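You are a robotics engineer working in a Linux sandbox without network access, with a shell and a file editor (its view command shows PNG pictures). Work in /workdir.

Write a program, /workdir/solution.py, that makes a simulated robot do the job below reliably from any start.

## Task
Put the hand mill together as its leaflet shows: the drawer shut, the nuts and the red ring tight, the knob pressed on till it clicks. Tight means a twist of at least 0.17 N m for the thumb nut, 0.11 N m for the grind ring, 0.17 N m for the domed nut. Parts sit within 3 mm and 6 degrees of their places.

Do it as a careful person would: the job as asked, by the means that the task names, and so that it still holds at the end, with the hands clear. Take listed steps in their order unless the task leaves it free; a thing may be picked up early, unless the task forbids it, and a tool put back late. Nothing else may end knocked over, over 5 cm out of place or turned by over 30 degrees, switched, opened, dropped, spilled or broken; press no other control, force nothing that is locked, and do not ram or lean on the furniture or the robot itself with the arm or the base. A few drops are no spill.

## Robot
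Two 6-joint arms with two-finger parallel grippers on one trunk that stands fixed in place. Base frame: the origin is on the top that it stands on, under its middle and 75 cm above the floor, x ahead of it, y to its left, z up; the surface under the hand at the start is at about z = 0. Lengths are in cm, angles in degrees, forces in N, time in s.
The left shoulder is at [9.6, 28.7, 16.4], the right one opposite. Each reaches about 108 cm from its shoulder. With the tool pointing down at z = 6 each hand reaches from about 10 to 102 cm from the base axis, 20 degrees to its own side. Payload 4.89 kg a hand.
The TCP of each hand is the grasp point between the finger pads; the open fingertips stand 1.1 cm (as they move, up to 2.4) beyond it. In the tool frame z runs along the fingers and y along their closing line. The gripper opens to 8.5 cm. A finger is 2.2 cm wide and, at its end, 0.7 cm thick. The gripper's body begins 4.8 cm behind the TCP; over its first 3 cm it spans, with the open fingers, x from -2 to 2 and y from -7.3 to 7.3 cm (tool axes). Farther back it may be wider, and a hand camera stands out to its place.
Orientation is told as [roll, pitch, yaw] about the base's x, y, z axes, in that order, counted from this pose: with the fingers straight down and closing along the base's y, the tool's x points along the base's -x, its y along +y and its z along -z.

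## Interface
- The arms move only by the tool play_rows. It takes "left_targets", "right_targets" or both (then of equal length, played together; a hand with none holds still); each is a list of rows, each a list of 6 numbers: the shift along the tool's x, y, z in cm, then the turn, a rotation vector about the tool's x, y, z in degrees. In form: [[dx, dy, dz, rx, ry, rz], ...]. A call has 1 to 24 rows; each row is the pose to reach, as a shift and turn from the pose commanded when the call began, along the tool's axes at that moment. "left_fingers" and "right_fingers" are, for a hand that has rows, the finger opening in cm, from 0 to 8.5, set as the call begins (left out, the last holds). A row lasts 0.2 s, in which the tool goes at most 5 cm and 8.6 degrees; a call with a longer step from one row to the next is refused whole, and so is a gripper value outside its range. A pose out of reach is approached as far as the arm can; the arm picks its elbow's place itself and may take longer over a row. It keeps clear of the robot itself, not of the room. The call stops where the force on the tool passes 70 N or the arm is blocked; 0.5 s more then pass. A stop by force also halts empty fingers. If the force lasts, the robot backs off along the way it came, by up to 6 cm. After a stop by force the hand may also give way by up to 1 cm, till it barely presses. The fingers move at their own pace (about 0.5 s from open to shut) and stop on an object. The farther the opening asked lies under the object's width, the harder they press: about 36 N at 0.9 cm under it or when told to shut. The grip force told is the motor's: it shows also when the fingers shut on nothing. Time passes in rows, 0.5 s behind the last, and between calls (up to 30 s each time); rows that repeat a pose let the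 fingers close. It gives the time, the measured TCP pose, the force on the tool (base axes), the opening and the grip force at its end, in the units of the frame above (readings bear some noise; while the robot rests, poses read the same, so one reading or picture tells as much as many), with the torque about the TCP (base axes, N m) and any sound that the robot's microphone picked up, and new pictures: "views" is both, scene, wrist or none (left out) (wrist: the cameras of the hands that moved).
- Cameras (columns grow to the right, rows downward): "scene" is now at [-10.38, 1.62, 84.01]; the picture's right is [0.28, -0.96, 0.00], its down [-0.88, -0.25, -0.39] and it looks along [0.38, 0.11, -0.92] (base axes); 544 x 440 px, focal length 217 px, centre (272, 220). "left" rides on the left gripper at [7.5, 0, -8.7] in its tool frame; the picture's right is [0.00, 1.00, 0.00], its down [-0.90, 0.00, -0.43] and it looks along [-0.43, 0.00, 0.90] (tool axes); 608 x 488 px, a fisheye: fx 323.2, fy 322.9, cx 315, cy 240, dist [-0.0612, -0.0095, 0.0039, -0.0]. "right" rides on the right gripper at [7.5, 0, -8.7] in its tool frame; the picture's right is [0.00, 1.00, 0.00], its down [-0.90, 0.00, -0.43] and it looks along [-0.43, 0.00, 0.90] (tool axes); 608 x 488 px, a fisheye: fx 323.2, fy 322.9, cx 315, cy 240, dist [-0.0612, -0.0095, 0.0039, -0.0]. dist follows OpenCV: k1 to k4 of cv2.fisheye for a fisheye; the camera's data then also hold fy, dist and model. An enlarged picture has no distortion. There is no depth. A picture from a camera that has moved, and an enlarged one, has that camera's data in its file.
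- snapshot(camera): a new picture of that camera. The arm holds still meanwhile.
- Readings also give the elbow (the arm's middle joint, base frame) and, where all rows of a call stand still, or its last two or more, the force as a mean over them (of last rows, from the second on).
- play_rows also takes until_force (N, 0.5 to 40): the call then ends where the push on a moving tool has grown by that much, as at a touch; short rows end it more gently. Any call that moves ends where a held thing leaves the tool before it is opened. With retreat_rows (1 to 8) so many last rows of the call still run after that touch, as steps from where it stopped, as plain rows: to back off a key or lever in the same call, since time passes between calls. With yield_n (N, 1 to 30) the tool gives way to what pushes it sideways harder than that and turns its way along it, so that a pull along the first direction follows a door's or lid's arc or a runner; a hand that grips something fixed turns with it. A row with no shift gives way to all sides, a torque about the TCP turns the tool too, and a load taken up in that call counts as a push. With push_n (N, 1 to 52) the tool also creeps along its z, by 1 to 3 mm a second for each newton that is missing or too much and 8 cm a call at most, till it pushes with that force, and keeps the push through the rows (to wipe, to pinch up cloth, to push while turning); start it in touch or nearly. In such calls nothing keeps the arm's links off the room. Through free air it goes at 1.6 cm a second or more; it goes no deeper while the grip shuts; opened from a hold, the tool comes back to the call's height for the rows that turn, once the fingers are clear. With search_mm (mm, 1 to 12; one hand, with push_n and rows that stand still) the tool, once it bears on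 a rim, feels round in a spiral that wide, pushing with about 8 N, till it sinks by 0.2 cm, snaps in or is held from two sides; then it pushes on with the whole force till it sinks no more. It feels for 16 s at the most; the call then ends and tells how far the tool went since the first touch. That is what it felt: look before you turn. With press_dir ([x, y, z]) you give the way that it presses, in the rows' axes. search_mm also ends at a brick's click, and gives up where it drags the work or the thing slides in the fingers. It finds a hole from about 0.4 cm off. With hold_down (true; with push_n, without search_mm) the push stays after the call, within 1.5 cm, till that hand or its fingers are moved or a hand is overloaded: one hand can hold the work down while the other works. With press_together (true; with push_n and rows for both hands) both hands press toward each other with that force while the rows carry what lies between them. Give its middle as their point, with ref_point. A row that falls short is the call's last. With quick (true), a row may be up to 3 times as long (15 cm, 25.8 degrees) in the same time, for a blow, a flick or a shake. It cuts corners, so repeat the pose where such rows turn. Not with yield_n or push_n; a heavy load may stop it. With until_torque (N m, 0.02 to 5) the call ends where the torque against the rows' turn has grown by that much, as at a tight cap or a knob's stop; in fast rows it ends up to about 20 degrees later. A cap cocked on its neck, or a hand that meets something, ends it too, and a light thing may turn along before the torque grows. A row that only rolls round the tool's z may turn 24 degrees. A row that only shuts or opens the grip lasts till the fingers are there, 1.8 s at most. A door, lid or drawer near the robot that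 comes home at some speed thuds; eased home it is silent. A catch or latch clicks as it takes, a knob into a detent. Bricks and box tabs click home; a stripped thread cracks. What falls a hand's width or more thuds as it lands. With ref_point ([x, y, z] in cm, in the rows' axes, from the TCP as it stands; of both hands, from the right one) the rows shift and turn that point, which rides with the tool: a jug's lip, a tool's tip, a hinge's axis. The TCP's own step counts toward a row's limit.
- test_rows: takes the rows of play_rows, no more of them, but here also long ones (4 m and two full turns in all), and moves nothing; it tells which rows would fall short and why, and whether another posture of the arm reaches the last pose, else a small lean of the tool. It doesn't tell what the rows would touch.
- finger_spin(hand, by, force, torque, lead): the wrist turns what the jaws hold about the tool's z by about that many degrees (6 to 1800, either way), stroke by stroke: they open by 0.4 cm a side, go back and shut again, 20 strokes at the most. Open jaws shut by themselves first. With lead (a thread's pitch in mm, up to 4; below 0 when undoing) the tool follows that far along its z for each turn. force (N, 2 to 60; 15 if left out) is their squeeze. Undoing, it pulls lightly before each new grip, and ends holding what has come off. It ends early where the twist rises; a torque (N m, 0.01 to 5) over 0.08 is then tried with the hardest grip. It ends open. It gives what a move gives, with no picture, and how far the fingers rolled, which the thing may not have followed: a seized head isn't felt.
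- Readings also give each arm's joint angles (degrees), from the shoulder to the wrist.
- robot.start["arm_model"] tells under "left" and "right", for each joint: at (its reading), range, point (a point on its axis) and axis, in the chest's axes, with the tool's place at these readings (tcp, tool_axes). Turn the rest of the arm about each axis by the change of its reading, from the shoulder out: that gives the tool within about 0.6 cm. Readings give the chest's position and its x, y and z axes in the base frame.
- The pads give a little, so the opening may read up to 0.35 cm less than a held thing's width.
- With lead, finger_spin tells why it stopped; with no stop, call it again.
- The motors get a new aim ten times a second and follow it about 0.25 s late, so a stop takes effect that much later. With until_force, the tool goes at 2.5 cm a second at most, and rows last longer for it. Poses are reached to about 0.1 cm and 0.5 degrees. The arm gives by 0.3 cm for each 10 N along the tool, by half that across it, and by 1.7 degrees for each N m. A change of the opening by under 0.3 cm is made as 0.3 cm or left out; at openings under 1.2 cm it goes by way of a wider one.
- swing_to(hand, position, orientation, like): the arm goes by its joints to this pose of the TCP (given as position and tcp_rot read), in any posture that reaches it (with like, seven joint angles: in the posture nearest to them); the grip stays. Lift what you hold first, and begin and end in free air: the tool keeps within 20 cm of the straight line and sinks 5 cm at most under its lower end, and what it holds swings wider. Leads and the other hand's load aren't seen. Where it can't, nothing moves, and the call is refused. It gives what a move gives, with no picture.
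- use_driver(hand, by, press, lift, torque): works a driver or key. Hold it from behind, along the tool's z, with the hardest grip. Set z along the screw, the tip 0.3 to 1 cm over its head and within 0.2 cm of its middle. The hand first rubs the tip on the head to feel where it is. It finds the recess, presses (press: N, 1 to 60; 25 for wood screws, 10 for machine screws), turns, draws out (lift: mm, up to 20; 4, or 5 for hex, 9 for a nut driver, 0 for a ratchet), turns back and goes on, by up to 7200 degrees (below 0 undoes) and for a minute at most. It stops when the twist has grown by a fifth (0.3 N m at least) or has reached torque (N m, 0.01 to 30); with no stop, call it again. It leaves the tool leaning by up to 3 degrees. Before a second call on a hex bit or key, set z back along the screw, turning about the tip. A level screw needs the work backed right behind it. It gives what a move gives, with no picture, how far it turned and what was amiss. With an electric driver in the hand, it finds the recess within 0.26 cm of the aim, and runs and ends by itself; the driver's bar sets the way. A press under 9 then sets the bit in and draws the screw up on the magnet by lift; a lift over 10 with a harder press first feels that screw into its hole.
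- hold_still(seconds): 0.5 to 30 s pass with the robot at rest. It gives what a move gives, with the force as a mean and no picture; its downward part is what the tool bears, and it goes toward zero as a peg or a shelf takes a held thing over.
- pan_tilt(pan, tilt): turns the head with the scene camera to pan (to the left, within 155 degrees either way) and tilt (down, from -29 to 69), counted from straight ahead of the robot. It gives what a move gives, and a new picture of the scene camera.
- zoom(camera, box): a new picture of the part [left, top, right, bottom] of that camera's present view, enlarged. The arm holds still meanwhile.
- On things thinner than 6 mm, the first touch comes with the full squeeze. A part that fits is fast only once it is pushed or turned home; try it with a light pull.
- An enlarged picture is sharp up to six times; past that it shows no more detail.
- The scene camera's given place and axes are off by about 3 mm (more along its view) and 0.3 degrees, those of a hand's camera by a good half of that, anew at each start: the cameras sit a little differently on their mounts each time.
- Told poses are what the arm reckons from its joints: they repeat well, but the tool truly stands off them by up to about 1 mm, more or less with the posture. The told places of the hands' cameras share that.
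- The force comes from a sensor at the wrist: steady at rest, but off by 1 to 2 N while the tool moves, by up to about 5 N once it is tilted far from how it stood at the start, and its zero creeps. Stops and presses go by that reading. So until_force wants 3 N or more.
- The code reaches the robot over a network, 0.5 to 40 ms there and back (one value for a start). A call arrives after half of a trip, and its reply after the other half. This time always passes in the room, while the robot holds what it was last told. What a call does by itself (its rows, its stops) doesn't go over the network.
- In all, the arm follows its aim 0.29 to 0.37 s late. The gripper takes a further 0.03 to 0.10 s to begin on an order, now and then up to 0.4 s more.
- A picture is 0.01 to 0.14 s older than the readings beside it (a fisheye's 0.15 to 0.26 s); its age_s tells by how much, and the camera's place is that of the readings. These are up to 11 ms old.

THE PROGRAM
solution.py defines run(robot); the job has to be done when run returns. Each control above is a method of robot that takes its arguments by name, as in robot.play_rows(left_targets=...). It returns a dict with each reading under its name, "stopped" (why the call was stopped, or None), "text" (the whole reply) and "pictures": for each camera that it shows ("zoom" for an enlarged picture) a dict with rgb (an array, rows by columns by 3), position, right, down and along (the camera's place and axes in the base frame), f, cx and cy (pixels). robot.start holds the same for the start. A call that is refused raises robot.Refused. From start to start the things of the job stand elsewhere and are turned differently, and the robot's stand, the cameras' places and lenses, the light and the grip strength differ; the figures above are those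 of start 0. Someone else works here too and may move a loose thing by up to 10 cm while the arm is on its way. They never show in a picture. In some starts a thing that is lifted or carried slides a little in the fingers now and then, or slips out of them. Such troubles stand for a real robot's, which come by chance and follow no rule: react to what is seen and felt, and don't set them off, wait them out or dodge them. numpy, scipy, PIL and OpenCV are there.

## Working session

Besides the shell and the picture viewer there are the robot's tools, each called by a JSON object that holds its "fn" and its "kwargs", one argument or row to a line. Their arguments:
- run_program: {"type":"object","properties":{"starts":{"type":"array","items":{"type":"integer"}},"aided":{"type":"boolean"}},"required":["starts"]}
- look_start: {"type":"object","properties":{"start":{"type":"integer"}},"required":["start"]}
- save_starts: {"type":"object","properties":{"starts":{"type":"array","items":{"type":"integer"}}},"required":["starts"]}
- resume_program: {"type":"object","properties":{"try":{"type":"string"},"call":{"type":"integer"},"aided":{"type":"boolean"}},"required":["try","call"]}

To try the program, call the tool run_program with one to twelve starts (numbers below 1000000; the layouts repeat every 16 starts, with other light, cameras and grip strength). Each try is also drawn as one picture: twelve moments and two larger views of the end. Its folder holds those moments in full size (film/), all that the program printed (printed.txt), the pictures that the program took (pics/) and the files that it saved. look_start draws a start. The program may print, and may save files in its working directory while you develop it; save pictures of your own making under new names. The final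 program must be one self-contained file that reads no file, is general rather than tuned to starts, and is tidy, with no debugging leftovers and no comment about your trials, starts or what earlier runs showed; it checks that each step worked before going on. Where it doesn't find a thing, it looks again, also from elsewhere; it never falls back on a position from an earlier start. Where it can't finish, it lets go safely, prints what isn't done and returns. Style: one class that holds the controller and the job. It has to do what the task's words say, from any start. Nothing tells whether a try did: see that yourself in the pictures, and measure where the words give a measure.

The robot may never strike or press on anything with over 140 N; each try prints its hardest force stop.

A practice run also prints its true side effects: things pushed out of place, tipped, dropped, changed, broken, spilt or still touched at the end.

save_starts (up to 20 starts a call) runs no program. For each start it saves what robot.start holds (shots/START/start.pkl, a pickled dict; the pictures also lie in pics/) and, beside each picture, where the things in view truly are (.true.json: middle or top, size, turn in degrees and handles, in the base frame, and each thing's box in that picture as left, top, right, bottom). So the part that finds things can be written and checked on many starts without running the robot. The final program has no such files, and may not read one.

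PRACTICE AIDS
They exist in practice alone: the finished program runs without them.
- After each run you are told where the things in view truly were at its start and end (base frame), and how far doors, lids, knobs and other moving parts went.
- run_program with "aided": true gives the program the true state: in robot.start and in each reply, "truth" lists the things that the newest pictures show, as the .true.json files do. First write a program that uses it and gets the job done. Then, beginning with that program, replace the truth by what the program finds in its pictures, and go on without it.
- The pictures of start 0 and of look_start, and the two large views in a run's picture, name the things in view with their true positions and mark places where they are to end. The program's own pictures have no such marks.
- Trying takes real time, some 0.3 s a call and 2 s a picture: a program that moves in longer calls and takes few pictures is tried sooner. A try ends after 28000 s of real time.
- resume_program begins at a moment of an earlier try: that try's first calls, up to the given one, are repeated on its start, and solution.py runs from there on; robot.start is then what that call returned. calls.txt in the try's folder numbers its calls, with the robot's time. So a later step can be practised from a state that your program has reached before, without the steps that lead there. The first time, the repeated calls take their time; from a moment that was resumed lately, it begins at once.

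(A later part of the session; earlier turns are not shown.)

```bash
cd /workdir && cat src/10_robot.py src/20_fit.py
```

```text
class MillBuilder:
    """The controller of both arms, and the job."""

    def __init__(self, robot):
        self.robot, self.now = robot, robot.start
        self.aim = {hand: self.tool(hand) for hand in HANDS}
        self.load = dict.fromkeys(HANDS)
        self.mount = {camera: np.eye(4) for camera in (*HANDS, "scene")}
        self.grey = {camera: np.full(3, 105.0) for camera in self.mount}
        self.lens = {camera: self.view_of(camera, shot) for camera, shot in robot.start["pictures"].items()}
        self.rest = {hand: min(self.joints(hand)[0], 0) for hand in HANDS}
        self.way_out = dict.fromkeys(HANDS)
        self.things, self.last_seen = {}, {}
        self.walls, self.right_edge = np.zeros((0, 3)), np.inf
        self.bay, self.crank_yaw, self.heard = None, 0, ""

    # ---------------------------------------------------------------- readings and plain moves
    def call(self, control, **arguments):
        reply = getattr(self.robot, control)(**arguments)
        self.heard += "".join(row for row in reply["text"].splitlines() if row.startswith("heard"))
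        if "left_position" in reply:
            self.now = reply
        return reply

    def tool(self, hand):
        turn = Rotation.from_euler("xyz", self.now[hand + "_tcp_rot"], degrees=True).as_matrix()
        return frame(self.now[hand + "_position"], turn * [-1, 1, -1])

    def joints(self, hand):
        return np.delete(self.now[hand + "_joint angles"], 2)

    def opening(self, hand):
        return float(np.clip(self.now[hand + "_opening"], 0, 8.5))

    def force(self, hand):
        return np.array(self.now[hand + "_ft_force"])

    def play(self, hand, poses, fingers=None, **options):
        """Takes the tool through the poses. Returns why it stopped early, or None."""
        if fingers is not None:
            options[hand + "_fingers"] = float(np.clip(fingers, 0, 8.5))
        for first in range(0, len(poses), 24):
            steps = inverse(self.aim[hand]) @ np.array(poses[first:first + 24])
            rows = [[*map(float, step[:3, 3]), *map(float, turn_of(step))] for step in steps]
            stopped = self.call("play_rows", **{hand + "_targets": rows}, **options)["stopped"]
            goal, there = self.aim[hand] @ steps[-1], self.tool(hand)
            arrived = not stopped and "push_n" not in options and np.less(gap(goal, there), (0.5, 2)).all()
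            self.aim[hand] = between(there, goal, 0.7) if arrived else there
            if stopped:
                return stopped
        return None

    def glide(self, hand, goal, step=4.0, **options):
        return self.play(hand, [*line(self.aim[hand], goal, step), goal], **options)

    def nudge(self, hand, by, step=4.0, **options):
        return self.glide(hand, shifted(self.aim[hand], by), step, **options)

    def set_fingers(self, hand, opening):
        self.play(hand, [self.aim[hand]] * 3, opening)

    # ---------------------------------------------------------------- keeping clear
    def body(self, hand):
        """The balls of an arm as it stands."""
        gripper = placed(self.tool(hand), gripper_balls(round(self.opening(hand), 1)))
        return np.vstack([gripper, arm_at(hand, self.joints(hand))[1]])

    def obstacles(self, without=()):
        clouds = [carry(thing.pose, thing.form.cloud) for name, thing in self.things.items()
                  if name not in without and thing.grip is None]
        return cKDTree(np.vstack([self.walls, *clouds]), balanced_tree=False, compact_nodes=False)

    def room(self, hand, joints, opening, obstacles, load=None, other=None):
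        """How much room the hand, its arm and its load have at these joint angles, 2.5 cm at the most."""
        room, valid = np.full(len(joints), -9.0), np.isfinite(joints).all(-1)
        if not valid.any():
            return room
        poses, arm = arm_at(hand, joints[valid])
        gripper = gripper_balls(round(opening, 1))
        gripper = gripper + np.outer(0.05 * np.maximum(-gripper[:, 2] - 2, 0), [0, 0, 0, 1])
        small, large = placed(poses, gripper[gripper[:, 3] < 1.3]), placed(poses, gripper[gripper[:, 3] >= 1.3])
        held, rooms = [] if load is None else [placed(poses, load)], [np.full(len(poses), 2.5)]
        for balls in (small, large, *held, arm + [0, 0, 0, 0.5]):
            near = obstacles.query(balls[..., :3], distance_upper_bound=balls[..., 3].max() + 2.5)[0]
            rooms.append((np.minimum(near, balls[..., 2]) - balls[..., 3]).min(1))
        hand_balls = np.concatenate([small[:, ::5], large[:, ::2], *held], 1)
        moving = np.concatenate([hand_balls, arm[:, SHOULDER_BALLS:]], 1)
        beside = BASES if other is None else np.vstack([BASES, other[other[:, 3] > 0.5][::2]])
        rooms += [apart(moving, MAST) + 1.0, apart(moving, beside) - 2.4, apart(hand_balls, arm[:, :UPPER_BALLS]) - 2.2]
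        room[valid] = np.min(rooms, 0)
        return room

    def carried(self, hand):
        """The balls of what the hand holds, in the tool's axes."""
        thing = self.load[hand]
        return None if thing is None else placed(thing.grip, load_balls(thing.kind))

    def route(self, hand, goal, opening):
        """Joint angles that lead to the goal: straight up, across, straight down. None if no way is clear."""
        obstacles, other, load = self.obstacles(), self.body(OTHER[hand]), self.carried(hand)
        marks = np.array([[0, 0, 0, 0], [7, 0, -9, 0], [0, 6, -6, 0]])

        def room_on(way):
            return self.room(hand, way, opening, obstacles, load, other)

        def allowed(way, ends, growth):
            """The room to ask for on the way: what there is at its ends, and more with the distance from them."""
            places = placed(arm_at(hand, np.vstack([way, *(end[0] for end in ends)]))[0], marks)
            return np.min([room - 0.1 + growth * np.linalg.norm(places[:-2] - place, axis=-1).max(1)
                           for (_, room), place in zip(ends, places[-2:])], 0)
        shafts = []
        for pose in (self.aim[hand], goal):
            way = joints_for(hand, [shifted(pose, up * Z) for up in np.arange(0, 36, 1.5)], slack=4)
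            room = room_on(way)
            shafts.append(list(itertools.takewhile(lambda stop: stop[1] > max(min(room[0], 0.15) - 0.12, -8), zip(way, room))))
        stops = [[k for k in (0, 2, 5, 9, 14, 20) if k < len(shaft)] for shaft in shafts]
        bends = np.vstack([np.zeros(6), np.outer((1, 2), (8, -14, 6, -8, 0, 0)),
                           np.random.default_rng(0).normal((-5, -10, -5, 0, 0, 0), (18, 12, 15, 15, 10, 25), (30, 6))])
        options = []
        for i, j, k in itertools.product(*stops, range(len(bends))):
            first, last = shafts[0][i][0], shafts[1][j][0]
            middle = (first + last) / 2 + bends[k]
            if np.less(JOINT_RANGE[0], middle).all() and np.less(middle, JOINT_RANGE[1]).all():
                options.append((2 * (i + j) + 2 * k + np.abs([first - middle, last - middle]).max(1).sum(), i, j, middle))
        best, lowest = None, np.inf
        for tried, (cost, i, j, middle) in enumerate(sorted(options, key=lambda option: option[0])):
            if cost >= lowest or (best is not None and tried > 60):
                break
            tops = shafts[0][i], shafts[1][j]
            way = np.vstack([np.linspace(a, b, int(np.abs(a - b).max() / 2.5) + 2)
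                             for a, b in itertools.pairwise([tops[0][0], middle, tops[1][0]])])
            least = np.minimum(allowed(way, tops, 0.15), 0.8)
            if (room_on(way[2::5]) > least[2::5]).all() and ((room := room_on(way)) > least).all():
                cost += 40 * max((np.minimum(allowed(way, (shafts[0][0], shafts[1][0]), 0.1), 2.5) - room).max(), 0)
                if cost < lowest:
                    rise, fall = ([joints for joints, _ in shaft[:k + 1]] for shaft, k in zip(shafts, (i, j)))
                    best, lowest = np.vstack([rise, way, fall[::-1]]), cost
        return best

    def travel(self, hand, goal, fingers=None, needed=True):
        """Goes to the goal through free air. Unless it is needed, it may return False for want of a way."""
        way = self.route(hand, goal, max(fingers or 0, self.opening(hand)))
        if way is None:
            if needed:
                raise RuntimeError(f"the {hand} hand has no clear way")
            return False
        poses, rows = arm_at(hand, way)[0], [self.aim[hand]]
        for pose, following in itertools.pairwise(poses):
            if np.greater(gap(rows[-1], following), (4.5, 7)).any():
                rows += list(line(rows[-1], pose, 4.5))
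        rows += [*line(rows[-1], goal, 2.5), goal]
        self.way_out[hand] = None
        stopped = self.play(hand, rows[1:], fingers)
        if stopped or np.greater(gap(self.tool(hand), goal), (1, 4)).any():
            raise RuntimeError(f"the {hand} hand did not arrive: {stopped}")
        self.way_out[hand] = goal[:3, 3]
        return True

    def back_out(self, hand):
        """Goes straight back to where the hand's last travel ended."""
        if self.way_out[hand] is not None:
            self.nudge(hand, self.way_out[hand] - self.aim[hand][:3, 3], 1.2)

    def parked(self, hand):
        """The tool's pose and the arm's balls when it is drawn back, high and to its own side."""
        pose, arm = arm_at(hand, np.array([self.rest[hand], -10, 84, 74, 90, self.rest[hand]]))
        return pose, np.vstack([placed(pose, gripper_balls(8.5)), arm])

    def is_parked(self, hand):
        return gap(self.tool(hand), self.parked(hand)[0])[0] < 3

    def park(self, hand):
        if not self.is_parked(hand):
            self.travel(hand, self.parked(hand)[0])

    # ---------------------------------------------------------------- pictures
    def view_of(self, camera, shot):
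        axes = Rotation.from_matrix(np.column_stack([shot["right"], shot["down"], shot["along"]])).as_matrix()
        told = frame(shot["position"], axes)
        view = Record(camera=camera, rgb=shot["rgb"], told=told, pose=told @ self.mount[camera], dist=shot.get("dist"),
                      f=np.array([shot["f"], shot.get("fy", shot["f"])]), centre=np.array([shot["cx"], shot["cy"]]),
                      layers={}, tool=told @ inverse(HAND_CAMERA))
        balls = np.vstack([self.body("left"), self.body("right"), BASES, MAST[:4]])
        rays = balls[:, :3] - told[:3, 3]
        lengths, corners = np.linalg.norm(rays, axis=1), sight(view, np.multiply(shot["rgb"].shape[1::-1], [[0], [0.5], [1]]))
        spans = np.degrees(np.arcsin(np.minimum((balls[:, 3] + 0.3) / lengths, 1)))
        field = angle(corners, corners[1]).max() + 5
        view.balls = balls[(lengths > balls[:, 3] + 2.2) & (angle(rays, corners[1]) < field + spans)]
        view.held = {thing.name: (thing.form, self.tool(hand) @ thing.grip, 0.15)
                     for hand, thing in self.load.items() if thing}
        view.grey = self.table_colour(view)
        return view

    def table_colour(self, view):
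        """The table's grey as this camera gives it, taken anew from each picture that shows much of the table."""
        points = grid_round((30, 8), (20, 34), 1.5)
        points = points[self.in_sight(view, points, [])]
        if len(points) > 350:
            colours = sample(view.rgb, project(view, points)[None])[0] + 1.0
            tints = np.diff(np.log(colours))
            alike = (np.abs(tints - tints[::10, None]) < 0.08).all(-1)
            self.grey[view.camera] = np.median(colours[alike[alike.sum(1).argmax()]], 0)
        return self.grey[view.camera]

    def picture(self, camera, points=None):
        """A new picture: the whole view, or enlarged round these points."""
        if points is None:
            return self.view_of(camera, self.call("snapshot", camera=camera)["pictures"][camera])
        lens = self.lens[camera]
        if camera in HANDS:
            lens.pose = self.tool(camera) @ HAND_CAMERA @ self.mount[camera]
        pixels, size = project(lens, points), np.array(lens.rgb.shape[1::-1])
        half = np.clip(np.ptp(pixels, axis=0).max() * 0.55 + 12, 45, 210)
        middle = np.clip((pixels.min(0) + pixels.max(0)) / 2, half, size - half)
        box = [int(edge) for edge in (*(middle - half), *(middle + half))]
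        return self.view_of(camera, self.call("zoom", camera=camera, box=box)["pictures"]["zoom"])

    def screens(self, *without):
        """The things that may hide others, as posed shapes."""
        return [(thing.form, thing.pose, 0.2 if name == "leaflet" else -0.12) for name, thing in self.things.items()
                if name not in without and thing.grip is None]

    @staticmethod
    def layer(view, level):
        """The picture halved level times and smoothed, with the table's grey as its unit."""
        if level not in view.layers:
            image = view.rgb.astype(np.float32)
            for _ in range(level):
                image = cv2.resize(image, None, fx=0.5, fy=0.5, interpolation=cv2.INTER_AREA)
            view.layers[level] = cv2.GaussianBlur(image, (0, 0), 0.8) / view.grey.astype(np.float32)
        return view.layers[level]

    @staticmethod
    def unscreened(eye, points, balls, screens):
        """Which points have none of these balls and posed shapes between them and the eye."""
        middle = points.mean(0)
        size = np.linalg.norm(points - middle, axis=1).max()
        seen = ~behind(balls[covers(balls, middle[None], eye, size + 0.1)[0]], points, eye, 0.1)
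        for form, pose, margin in screens:
            near = seen & behind(np.append(carry(pose, form.middle), form.size)[None], points, eye, max(margin, 0))
            if near.any():
                seen[near] = ~hidden(form, pose, points[near], eye, margin)
        return seen

    def in_sight(self, view, points, screens):
        """Which points the picture shows."""
        eye, pixels = view.pose[:3, 3], project(view, points)
        seen = ((pixels > 2) & (pixels < np.array(view.rgb.shape[1::-1]) - 2)).all(-1)
        seen &= unit(points - eye) @ view.pose[:3, 2] > 0.6
        if seen.any():
            seen[seen] = self.unscreened(eye, points[seen], view.balls, screens)
        return seen

    # ---------------------------------------------------------------- fitting shapes to edges
    def outline(self, form, pose, view, screens=()):
        """Points of the shape's edges that the view shows, and the step along the edge at each."""
        rows = form.edges
        toward = carry(inverse(pose), view.pose[:3, 3]) - rows[:, :3]
        one, two = dot(toward, rows[:, 6:9]) > 0, dot(toward, rows[:, 9:12]) > 0
        rows = rows[(one != two) | (one & (rows[:, 12] > 0))]
        points = carry(pose, rows[:, :3])
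        own = [(form, pose, -0.015)] * (len(form.solids) > 1)
        seen = self.in_sight(view, points, [*own, *screens, *(held for held in view.held.values() if held[0] is not form)])
        return points[seen], rows[seen, 3:6] @ pose[:3, :3].T

    def edge_equations(self, form, pose, view, reach, screens, pivot):
        """For each edge point: how a shift and a turn of the shape move it across the edge in the picture,
        how far off the picture's edge lies (both in cm), how clear that edge is, and the length it stands for."""
        points, steps = self.outline(form, pose, view, screens)
        if len(points) < 4:
            return np.zeros((0, 6)), np.zeros(0), np.zeros(0), np.zeros(0)
        pixels = project(view, points)
        moves = np.stack([project(view, points + 0.01 * axis) - pixels for axis in (X, Y, Z)], -1) / 0.01
        along = np.einsum("nij,nj->ni", moves, steps)
        across = unit(along[:, ::-1] * [1, -1])
        slopes = np.einsum("ni,nij->nj", across, moves)
        scale = np.linalg.norm(slopes, axis=1) + 1e-6
        level = int(np.clip(np.log2(reach * np.median(scale) / 4), 0, 3))
        span = max(reach * np.median(scale) / 2 ** level, 2.0)
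        offsets = np.arange(-np.ceil(span) - 2, np.ceil(span) + 2.1, 0.5)
        lines = pixels[:, None] / 2 ** level + offsets[:, None] * across[:, None]
        side = 1.5 * across[:, None, ::-1] * [1, -1]
        values = sum(sample(self.layer(view, level), lines + k * side) for k in (-1, 0, 1)) / 3
        strength = np.linalg.norm(values[:, 3:] - values[:, :-3], axis=-1)
        before, here, after = strength[:, :-2], strength[:, 1:-1], strength[:, 2:]
        places = offsets[1:-4] + 0.75 + 0.25 * (after - before) / np.maximum(2 * here - before - after, 1e-6)
        contrast = here / (values[:, 2:-3].mean(-1) + 0.3)
        clear = (here >= before) * (here > after) * contrast ** 2 / (contrast ** 2 + 0.08 ** 2)
        best = np.arange(len(points)), (clear * np.sqrt(contrast) * np.exp(-np.minimum(places / span, 9) ** 2)).argmax(1)
        slopes /= scale[:, None]
        return (np.hstack([slopes, np.radians(np.cross(points - pivot, slopes))]),
                np.clip(places[best], -99, 99) * 2 ** level / scale, clear[best], np.linalg.norm(along, axis=1) / scale)

    def fit(self, form, pose, views, give, reaches, screens=(), axes=np.eye(3), about=(0, 0, 0), mount_give=(0,) * 6):
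        """Draws the pose to the edges in the views. give: how freely it may shift along the axes and turn about
        them, round its point about; mount_give: the same for the camera on its mount.
        Returns the pose and the share of its edges that are seen there."""
        basis, mount = np.kron(np.eye(2), axes) * give, np.diag(mount_give)
        total, share = np.zeros(12), 0.0
        for reach in reaches:
            parts, pivot = [], carry(pose, about)
            for view in views:
                slopes, *rest = self.edge_equations(form, pose, view, reach, screens, pivot)
                lever = np.radians(np.cross(pivot - view.pose[:3, 3], slopes[:, :3]))
                camera = -np.hstack([slopes[:, :3], slopes[:, 3:] + lever]) @ np.kron(np.eye(2), view.pose[:3, :3])
                parts.append([np.hstack([slopes @ basis, camera @ mount]), *rest])
            slopes, gaps, clear, lengths = (np.concatenate(p) for p in zip(*parts))
            if len(gaps) < 8:
                return pose, 0.0
            step = np.zeros(12)
            for width in (1.0, 0.5, 0.3):
                near = 1 / (1 + ((gaps - slopes @ step) / (width * reach)) ** 2) ** 2
                weights = clear * near * np.sqrt(lengths) / (0.5 * reach) ** 2
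                step = np.linalg.solve((slopes.T * weights) @ slopes + np.eye(12), slopes.T @ (weights * gaps) - total)
            share = (clear * lengths) @ (np.abs(gaps - slopes @ step) < 0.6 * reach) / lengths.sum()
            total += step
            move, slip = basis @ step[:6], mount @ step[6:]
            pose = shifted(turned(pose, move[3:], pivot), move[:3])
            for view in views:
                view.pose = view.pose @ frame(slip[:3], slip[3:])
        return pose, share

    # ---------------------------------------------------------------- close looks
    def vantage(self, points, near, without=(), others=(), hands=HANDS):
        """A hand and a pose from which its camera sees the points well, and not as the other views do; or None."""
        target, obstacles = (points.min(0) + points.max(0)) / 2, self.obstacles()
        options, points = [], thinned(points, 30)[0]
        for hand in hands:
            poses, costs = [], []
            for yaw, lean, more in itertools.product(range(0, 360, 20), (0, -14, 14, -28), (0, 5, 11, 19)):
                poses.append(looking_at(target, near + more, yaw, lean))
                way = target - carry(poses[-1], HAND_CAMERA[:3, 3])
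                costs.append(more / 12 + abs(lean) / 40 + 0.3 * self.is_parked(hand) + max(target[1] * MIRROR[hand][1], 0) / 80
                             + sum(max(42 - angle(way, target - view.pose[:3, 3]), 0) / 10 for view in others))
            joints = joints_for(hand, poses)
            costs += np.abs(joints - self.joints(hand)).max(1) / 250 + strain(joints)
            options += [(cost, hand, pose, row) for cost, pose, row in zip(costs, poses, joints) if np.isfinite(cost)]
        best, lowest = None, np.inf
        for cost, hand, pose, joints in sorted(options, key=lambda option: option[0]):
            if cost >= lowest:
                break
            other = self.parked(OTHER[hand])[1]
            if self.room(hand, joints[None], 8.5, obstacles, None, other)[0] > 1.5:
                balls = np.vstack([arm_at(hand, joints)[1], other, BASES, MAST[:4]])
                cost += 5 * (1 - self.unscreened(carry(pose, HAND_CAMERA[:3, 3]), points, balls, self.screens(*without)).mean())
                if cost < lowest:
                    best, lowest = (hand, pose), cost
        return best

    def look(self, points, near, without=(), others=(), hands=HANDS):
        """An enlarged picture of the points by one of the hands, or None if neither gets there."""
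        while hands and (found := self.vantage(points, near, without, others, hands)):
            hand, pose = found
            self.park(OTHER[hand])
            if self.travel(hand, pose, 8.5, needed=False):
                return self.picture(hand, points)
            hands = set(hands) - {hand}
        return None

    def calibrate(self, hand):
        """Finds how the hand's camera sits on its mount, and the case's pose, from views all round the case."""
        case, views, fits = self.things["case"], [], []
        self.park(OTHER[hand])
        for yaw, lean in ((-140, -18), (-70, 5), (0, -25), (70, 0), (140, -18)):
            for far, less, turn in itertools.product((24, 31, 38), (1, 0.4, -0.3), (0, 20, -20)):
                pose = looking_at(carry(case.pose, DECK * Z), far, yaw + turn, lean * less)
                room = self.room(hand, joints_for(hand, [pose]), 8.5, self.obstacles(), None, self.body(OTHER[hand]))[0]
                if room > 1.5 and self.travel(hand, pose, 8.5, needed=False):
                    views.append(self.picture(hand, carry(case.pose, case.form.corners)))
                    break
        if len(views) < 3:
            raise RuntimeError(f"the {hand} hand does not get round the case")
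        give, screens = (1, 1, 0.03, 0.05, 0.05, 3), self.screens("case")
        for quarter in (0, 90):
            copies = [Record(**vars(view)) for view in views]
            pose, _ = self.fit(case.form, case.pose @ frame(turn=quarter * Z), copies, give, (1.3, 0.9, 0.6, 0.4), screens)
            pose, share = self.fit(case.form, flat(pose), copies, give, (0.4, 0.3, 0.2, 0.15, 0.1, 0.08, 0.06), screens,
                                   mount_give=(0.2, 0.2, 0.2, 0.25, 0.25, 0.25))
            fits.append((self.agreement(case.form, pose, copies, screens, 0)[0], share, pose, copies))
        self.say("quarters", np.array([one[:2] for one in fits]).T.flatten())
        _, share, pose, views = max(fits, key=lambda one: one[0])
        self.trace("calibrated", case, views, pose, share)
        if share < 0.35:
            raise RuntimeError(f"the {hand} camera could not be checked on the case")
        self.mount[hand] = inverse(views[0].told) @ views[0].pose
        self.move_case(pose)

    def openness(self, pose):
        """Above 0 if the case, taken at this pose, shows its opening where it should: two jambs, and no wall's foot."""
        lines = [(np.linspace((x, -5.41, 2.2), (x, -5.41, 4.2), 20), X) for x in (-4.63, 4.63)]
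        lines.append((np.linspace((-4, -5.41, FLOOR), (4, -5.41, FLOOR), 20), Z))
        view = self.look(carry(pose, np.vstack([points for points, _ in lines])), 24)
        if view is None:
            return 0.0
        steps = [abs(np.log(np.divide(*(sample(view.rgb, project(view, carry(pose, points + side * across))[None]).mean() + 2
                                        for side in (-0.22, 0.22))))) for points, across in lines]
        self.trace("openness " + str(np.array(steps)), self.things["case"], [view], pose, 0)
        return (steps[0] + steps[1]) / 2 - steps[2]

    def move_case(self, pose):
        """Notes the case's pose, and with it those of the parts on it."""
        change = pose @ inverse(self.things["case"].pose)
        for thing in self.things.values():
            if thing.fitted or thing.name == "case":
                thing.pose = change @ thing.pose
```

```bash
cd /workdir && cat src/25_find.py src/30_survey.py
```

```text
    # ---------------------------------------------------------------- finding things
    def paint_maps(self, view):
        """How much the pixels of the halved picture look like each paint. Grey ones have to stand out as well."""
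        if "paints" not in view.layers:
            image = cv2.resize(view.rgb, None, fx=0.5, fy=0.5, interpolation=cv2.INTER_AREA)
            logs = np.log((image + 2.0) / (view.grey + 2)).astype(np.float32)
            colours = np.dstack([-np.diff(logs), logs.mean(-1)])
            window = int(np.clip(2 * view.f[0] / view.pose[2, 3], 4, 90)) * 2 + 1
            change = logs - np.log((cv2.medianBlur(image, window) + 2.0) / (view.grey + 2))
            fine = cv2.GaussianBlur(np.log(view.rgb.mean(-1, dtype=np.float32) + 2), (0, 0), max(window / 70, 0.7))
            specks = cv2.morphologyEx(fine, cv2.MORPH_TOPHAT, np.ones((window // 6 * 2 + 1,) * 2))
            specks = cv2.GaussianBlur(np.clip(specks - 0.05, 0, 0.4), (0, 0), window / 14)[::2, ::2]
            marks = {"steel": ramp(specks, 0, 0.08), "ivory": ramp(specks, 0, 0.08), "white": ramp(change[..., 2], 0.1, 0.4),
                     "black": ramp(-change.mean(-1), 0.05, 0.25)}
            maps = [np.exp(-0.5 * (((colours - row[:3]) / row[3:]) ** 2).sum(-1)) * marks.get(paint, 1)
                    for paint, row in PAINTS.items()]
            view.layers["paints"] = np.array([cv2.GaussianBlur(one, (0, 0), 0.8) for one in maps], np.float16)
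        return view.layers["paints"]

    def open_map(self, view, name):
        """Which pixels of the halved picture show neither the robot nor a known thing, the board apart."""
        size = self.paint_maps(view).shape[:0:-1]
        pixels = np.stack(np.meshgrid(*(np.arange(3, 2 * length, 6) for length in size)), -1)
        points, eye = at_height(view, pixels, 0).reshape(-1, 3), view.pose[:3, 3]
        if "robot" not in view.layers:
            view.layers["robot"] = ~behind(view.balls, points, eye, 0.3) & (unit(points - eye) @ view.pose[:3, 2] > 0.6)
        screens = [(form, pose, 0.5) for form, pose, _ in [*self.screens(name, "board"), *view.held.values()]]
        shown = view.layers["robot"] & self.unscreened(eye, points, view.balls[:0], screens)
        return np.pad(cv2.resize(shown.reshape(pixels.shape[:2]).astype(np.uint8), size), 1)

    def resemblance(self, probes, poses, views, masks, picks=slice(None)):
        """For each pose: how much better the colours suit the thing on it than round it."""
        points, normals, paints, on = (rows[picks] for rows in vars(probes).values())
        sums = np.zeros((2, len(poses), len(points)))
        for view, mask in zip(views, masks):
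            toward = view.pose[:3, 3] - poses[:, :3, 3]
            near = np.flatnonzero(unit(toward) @ view.pose[:3, 2] < -0.4)
            turns, toward = poses[near, :3, :3], toward[near]
            pixels = project(view, points @ turns.transpose(0, 2, 1) + poses[near, None, :3, 3]) / 2
            u, v = np.clip(pixels + 1, 0, np.array(mask.shape[::-1]) - 1).astype(int).transpose(2, 0, 1)
            sharp = np.minimum(view.f[0] / np.linalg.norm(toward, axis=1, keepdims=True) / 8, 1)
            weights = mask[v, u] * ramp((unit(toward)[:, None] @ turns)[:, 0] @ normals.T, -0.1, 0.3) * sharp
            sums[0, near] += weights * np.pad(self.paint_maps(view), ((0, 0), (1, 1), (1, 1)))[paints, v, u]
            sums[1, near] += weights
        inside, outside = (sums[0][:, part].sum(1) / (sums[1][:, part].sum(1) + 0.2 * part.sum() + 1e-6) for part in (on, ~on))
        return inside - outside

    def support(self, points, margin=0.0):
        """The height of what these points lie over: the board, grown by the margin, or the table."""
        if "board" not in self.things:
            return np.zeros(np.shape(points)[:-1])
        local = carry(inverse(self.things["board"].pose), points)
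        return BOARD_TOP * (np.abs(local[..., :2]) < SHAPES["board"].corners.max(0)[:2] + margin).all(-1)

    def likelihood(self, places):
        """Places behind the leaflets' row or toward the neighbour's work count for less."""
        if "leaflet" not in self.things:
            return 1.0
        return 0.55 ** np.add(places[:, 0] > self.foot() + 1, places[:, 1] < self.right_edge, dtype=float)

    def guesses(self, name, views, places):
        """The poses on these places that suit the colours best, with their scores."""
        kind = kind_of(name)
        tilt, size = tilts_of(kind)[0], SHAPES[kind].size
        probes, masks = probes_of(kind, tilt), [self.open_map(view, name) for view in views]
        places = places + np.outer(self.support(places) * (size < 8), Z)
        places = places[self.unscreened(1000 * Z, places + 0.5 * Z, MAST[:1], self.screens(name))]
        yaws = [0] if kind == "leaflet" or kind in BANDS and not any(tilt) else range(0, 360, 12)

        def lying(yaw):
            return resting(kind, tilt, yaw) + np.pad(places[:, :, None], ((0, 0), (0, 1), (3, 0)))
        central = np.argsort(np.linalg.norm(carry(resting(kind, tilt), probes.points)[:, :2], axis=1) + 99 * ~probes.on)[:8]
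        rough = self.resemblance(probes, lying(0), views, masks, central)
        places = places[np.argsort(-rough * self.likelihood(places))[:4000 // len(yaws) + 500]]
        poses = np.vstack([lying(yaw) for yaw in yaws])
        middles, found = np.tile(places, (len(yaws), 1)), []
        scores = self.resemblance(probes, poses, views, masks) * self.likelihood(middles)
        while len(found) < 8 and scores.max() > max([0.03, *(0.3 * score for score, _ in found)]):
            best = scores.argmax()
            found.append((scores[best], poses[best]))
            scores[np.linalg.norm(middles - middles[best], axis=1) < size + 0.5] = 0
        return found

    def agreement(self, form, pose, views, screens, blur, shifts=np.zeros((1, 3))):
        """For each shift of the pose: how much of the shape's outline runs along edges in the views."""
        total = np.zeros(len(shifts))
        for view in views:
            points, steps = self.outline(form, pose, view, screens)
            if len(points) < 4:
                continue
            moves = (project(view, points[0] + 0.01 * np.eye(3)) - project(view, points[0])) / 0.01
            scale = np.linalg.norm(moves) / 2 ** 0.5
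            level = int(scale > 25)
            key = "edges", level, max(round(blur * scale / 2 ** level), 0.6)
            if key not in view.layers:
                image = self.layer(view, level)
                slope = (cv2.Sobel(image, -1, 1, 0) + 1j * cv2.Sobel(image, -1, 0, 1)) / (image.mean(-1, keepdims=True) + 0.3)
                grain = (slope ** 2).sum(-1) / ((np.abs(slope) ** 2).sum(-1) + 0.2 ** 2)
                view.layers[key] = cv2.GaussianBlur(np.dstack([grain.real, grain.imag]), (0, 0), key[2])
            pixels = project(view, points)
            along = (project(view, points + steps) - pixels) @ [1, 1j] / scale
            across = -along ** 2 / (np.abs(along) + 1e-9)
            grain = sample(view.layers[key], (pixels + (shifts @ moves)[:, None]) / 2 ** level)
            total += grain[..., 0] @ across.real + grain[..., 1] @ across.imag - 0.15 * np.abs(along).sum()
        return total / len(views) / (2 * np.pi * form.size)

    def candidates(self, name, views, middles, span):
        """Poses within the span of the middles where the thing may lie, the likeliest first."""
        kind, ranked = kind_of(name), []
        form, middles = SHAPES[kind], np.array(middles)
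        places = grid_round((middles.min(0) + middles.max(0)) / 2, np.ptp(middles, axis=0) / 2 + span,
                            np.clip(form.size / 5, 0.4, 1))
        reaches = np.multiply((1, 0.6, 0.4, 0.3), np.interp(form.size, (2.5, 4.5, 11), (0.7, 1.3, 2)))
        for score, pose in self.guesses(name, views, places):
            give = (1, 1, 0.02, 0.1, 0.1, 0 if kind in BANDS and form.size < 5 else 8)
            pose, share = self.fit(form, pose, views, give, reaches, self.screens(name), about=form.middle)
            ranked.append((share * score ** 0.5, pose))
        self.say("candidates", name, *[f"{show(pose)} {rank:.2f}" for rank, pose in sorted(ranked, key=lambda one: -one[0])[:4]])
        return [pose for _, pose in sorted(ranked, key=lambda one: -one[0])]

    def postures(self, kind, guess):
        """The ways in which a thing may lie at the guess, in groups of one tilt, and whether that tilt is loose."""
        place = carry(guess, SHAPES[kind].middle)
        if kind == "spindle" and tilt_of(guess) < 10:
            yield [guess], False
            return
        for tilt, height in itertools.product(tilts_of(kind), {float(self.support(place, margin)) for margin in (-1.5, 1.0)}):
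            loose = np.linalg.norm(tilt) % 180 > 1 or kind == "crank" and any(tilt)
            yaws = (range(0, 360, 12 if loose else 360) if kind in BANDS and kind != "spindle" else
                    yaw_of(guess) + np.add.outer(np.arange(0, 360, 90), (-5, -2, 0, 2, 5)).flatten())
            yield [resting(kind, tilt, yaw, (*place[:2], height)) for yaw in yaws], loose

    def lacks_bore(self, pose, view):
        """Whether the view is bright where it should look into the dark bore in a part's underside."""
        slant = angle(-pose[:3, 2], view.pose[:3, 3] - pose[:3, 3])
        return 20 < slant < 60 and sample(self.layer(view, 0), project(view, pose[None, None, :3, 3])).mean() > 0.6

    def recognise(self, name, views, guess):
        """How the thing near the guess lies, from close views: its pose, how well edges and colours bear
        that out, and its lead over any other way to lie."""
        kind, screens, found = kind_of(name), self.screens(name), []
        form = SHAPES[kind]
        for poses, loose in self.postures(kind, guess):
            shifts = np.vstack([grid_round((0, 0), 1.2 + form.size / 9, 0.1) + up * Z for up in (0, 0.2)[:1 + loose]])
            scores = np.array([self.agreement(form, pose, views, screens, 0.04, shifts) for pose in poses])
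            spin = 0 if kind in BANDS and not loose else 5
            give = (0.3, 0.3, 0.3, 10, 10, spin) if loose else (0.3, 0.3, 0.02, 0.1, 0.1, spin)
            for k in np.argsort(-scores.max(1))[:3]:
                pose, _ = self.fit(form, shifted(poses[k], shifts[scores[k].argmax()]), views, give,
                                   (0.15, 0.1, 0.1, 0.07, 0.06), screens, about=form.middle)
                score = self.agreement(form, pose, views, screens, 0)[0] * (0.88 if loose or tilt_of(pose) > 5 else 1)
                if kind in ("dome", "knob") and any(self.lacks_bore(pose, view) for view in views):
                    score *= 0.6
                found.append((score, tidied(kind, pose)))
        score, pose = max(found, key=lambda one: one[0])
        axis = 0 if kind in ("drawer", "crank") else 2
        rivals = [other for other, rival in found if angle(rival[:3, axis], pose[:3, axis]) > 20]
        probes = probes_of(kind, max(tilts_of(kind), key=lambda tilt: frame(turn=tilt)[2, :3] @ pose[2, :3]))
        colour = self.resemblance(probes, pose[None], views, [self.open_map(view, name) for view in views])[0]
        if kind == "spindle" and tilt_of(pose) < 10:
            colour = 0.4
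        return Record(pose=pose, credit=score / CLARITY[name] * max(colour, 0) ** 0.25,
                      score=score / CLARITY[name], colour=colour,  # dev
                      lead=1 - max(rivals, default=0) / max(score, 0.01))


    # ---------------------------------------------------------------- the survey of the table
    def foot(self):
        """The x at which the leaflet stands on the table."""
        leaflet = self.things["leaflet"]
        return carry(leaflet.pose, leaflet.form.corners)[:, 0].min()

    def fence(self):
        """Walls to keep off: the room's, the row in which the leaflets stand, and a lid over the neighbour's work.
        The last two give way where a part has been seen."""
        foot = self.foot()
        places = np.array([carry(thing.pose, thing.form.middle) for name, thing in self.things.items() if name != "leaflet"])
        self.right_edge = min(self.right_edge, self.things["board"].pose[1, 3] - 17, places[:, 1].min() - 6.5)
        ys = np.arange(-70.0, 110)
        ys = ys[(np.abs(ys - self.things["leaflet"].pose[1, 3]) > 21)
                & (np.abs(ys - places[places[:, 0] > foot - 3, 1:2]) > 11).all(0)]
        self.walls = np.array([(foot + 0.55 * z, y, z) for y in ys for z in range(28)]
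                              + [(foot + 20, y, z) for y in range(-60, 100, 3) for z in range(0, 90, 3)]
                              + [(x, -54, z) for x in range(-20, 80, 3) for z in range(0, 90, 3)]
                              + [(foot - back, self.right_edge - y, 12.5) for back in range(5, 36) for y in range(14)])
        self.walls = self.walls[np.linalg.norm(self.walls - SHOULDER, axis=1) > 24]

    def overview(self, pan, tilt):
        """Whole pictures of the head and of both parked hands."""
        for hand in HANDS:
            self.park(hand)
        self.lens["scene"] = self.view_of("scene", self.call("pan_tilt", pan=pan, tilt=tilt)["pictures"]["scene"])
        return [self.lens["scene"], *(self.picture(hand) for hand in HANDS)]

    def find_workplace(self):
        """Finds the case, the board and the leaflet, and checks both hands' cameras on the case."""
        views, wanted = [], {"case", "board", "leaflet"}
        for pan, tilt in ((15, 66), (40, 55), (-10, 55)):
            views += self.overview(pan, tilt)
            self.things = {}
            for name, middle, span in (("case", (32, 15), (34, 45)), ("board", (32, 0), (34, 45)), ("leaflet", (62, 15), (18, 30))):
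                if poses := self.candidates(name, views, [middle], span):
                    self.things[name] = new_thing(name, poses[0])
                    self.trace("wide", self.things[name], views, poses[0], 0)
            if wanted <= set(self.things):
                self.fence()
                for hand in HANDS:
                    self.calibrate(hand)
                self.move_case(max((self.things["case"].pose @ frame(turn=yaw * Z) for yaw in (0, 180)), key=self.openness))
                return
        raise RuntimeError(f"not found: {', '.join(wanted - set(self.things))}")

    def inspect(self, name, guess):
        """Looks at the guess closely from two sides, and from more while it is in doubt how the thing lies."""
        form, views, found = SHAPES[kind_of(name)], [], None
        while len(views) < 4 and (len(views) < 2 or found.credit > 0.36 and (found.lead < 0.12 or found.credit < 0.48)):
            view = self.look(carry(guess, form.corners), 21 + form.size, [name], views, [v.camera for v in views[:1]] or HANDS)
            if view is None:
                break
            views.append(view)
            if len(views) > 1:
                found = self.recognise(name, views, guess)
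                self.judge(name, views, guess, found)
        return found

    def find(self, name, guesses):
        """Inspects the guesses till one of them clearly is the thing, or takes the best that is good enough."""
        best = None
        for guess in guesses[:4]:
            found = self.inspect(name, guess)
            if found and found.credit > (best.credit if best else 0.42):
                best = found
                if best.credit > 0.5:
                    break
        if best:
            self.things[name] = new_thing(name, best.pose)
            self.fence()

    def spindle_stands(self, views):
        """Where the spindle may stand in the board, the likelier first. That also tells which way the board lies."""
        board = self.things["board"]
        pose, _ = self.fit(board.form, board.pose, views, (1, 1, 0.02, 0.05, 0.05, 3), (1.2, 0.8, 0.5, 0.3, 0.2), self.screens("board"))
        poses = [flat(pose), flat(pose) @ frame(turn=180 * Z)]
        scores = [self.agreement(SHAPES["spindle"], pose @ SPINDLE_STAND, views, self.screens("spindle"), 0.1,
                                 grid_round((0, 0), 0.5, 0.1)).max() for pose in poses]
        self.say("stands", show(pose), np.array(scores))
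        board.pose = poses[np.argmax(scores)]
        return [board.pose @ SPINDLE_STAND]

    def search(self, names, middles):
        """Looks over the table round the middles for those parts that are not known, if need be from two sides."""
        span, others = (14.5, 16), [[self.lens["scene"]] for _ in middles]
        for _ in range(2):
            if set(names) <= set(self.things):
                return
            views = []
            for middle, earlier in zip(middles, others):
                if view := self.look(grid_round(middle, span, 4.8) + Z, 36, others=earlier):
                    views.append(view)
                    earlier[:] = [view]
            self.keep("tiles", views)
            for name in names:
                if name == "spindle" and name not in self.things:
                    self.find(name, self.spindle_stands(views))
                if name not in self.things:
                    self.find(name, self.candidates(name, views, middles, np.add(span, 4)))

    def search_table(self):
        """Searches the whole workplace for all parts that are not known."""
        corner = np.array([self.foot(), self.things["board"].pose[1, 3]])
        self.search(CLARITY, corner + [(-37.5, -9), (-8.5, -9), (-8.5, 22.5), (-8.5, 54), (-37.5, 54), (-37.5, 22.5)])

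    def forget(self, thing):
        """Notes that a thing is no longer sure to be where it was."""
        self.last_seen[thing.name] = thing.pose[:2, 3]
        if thing.name != "case":
            del self.things[thing.name]

    def located(self, name):
        """The part; if it is not known, it is searched for, first where it was last seen."""
        if name not in self.things and name in self.last_seen:
            self.search([name], [self.last_seen[name]])
        if name not in self.things:
            self.search_table()
        if name not in self.things:
            raise RuntimeError(f"the {name} is nowhere to be seen")
        return self.things[name]
```

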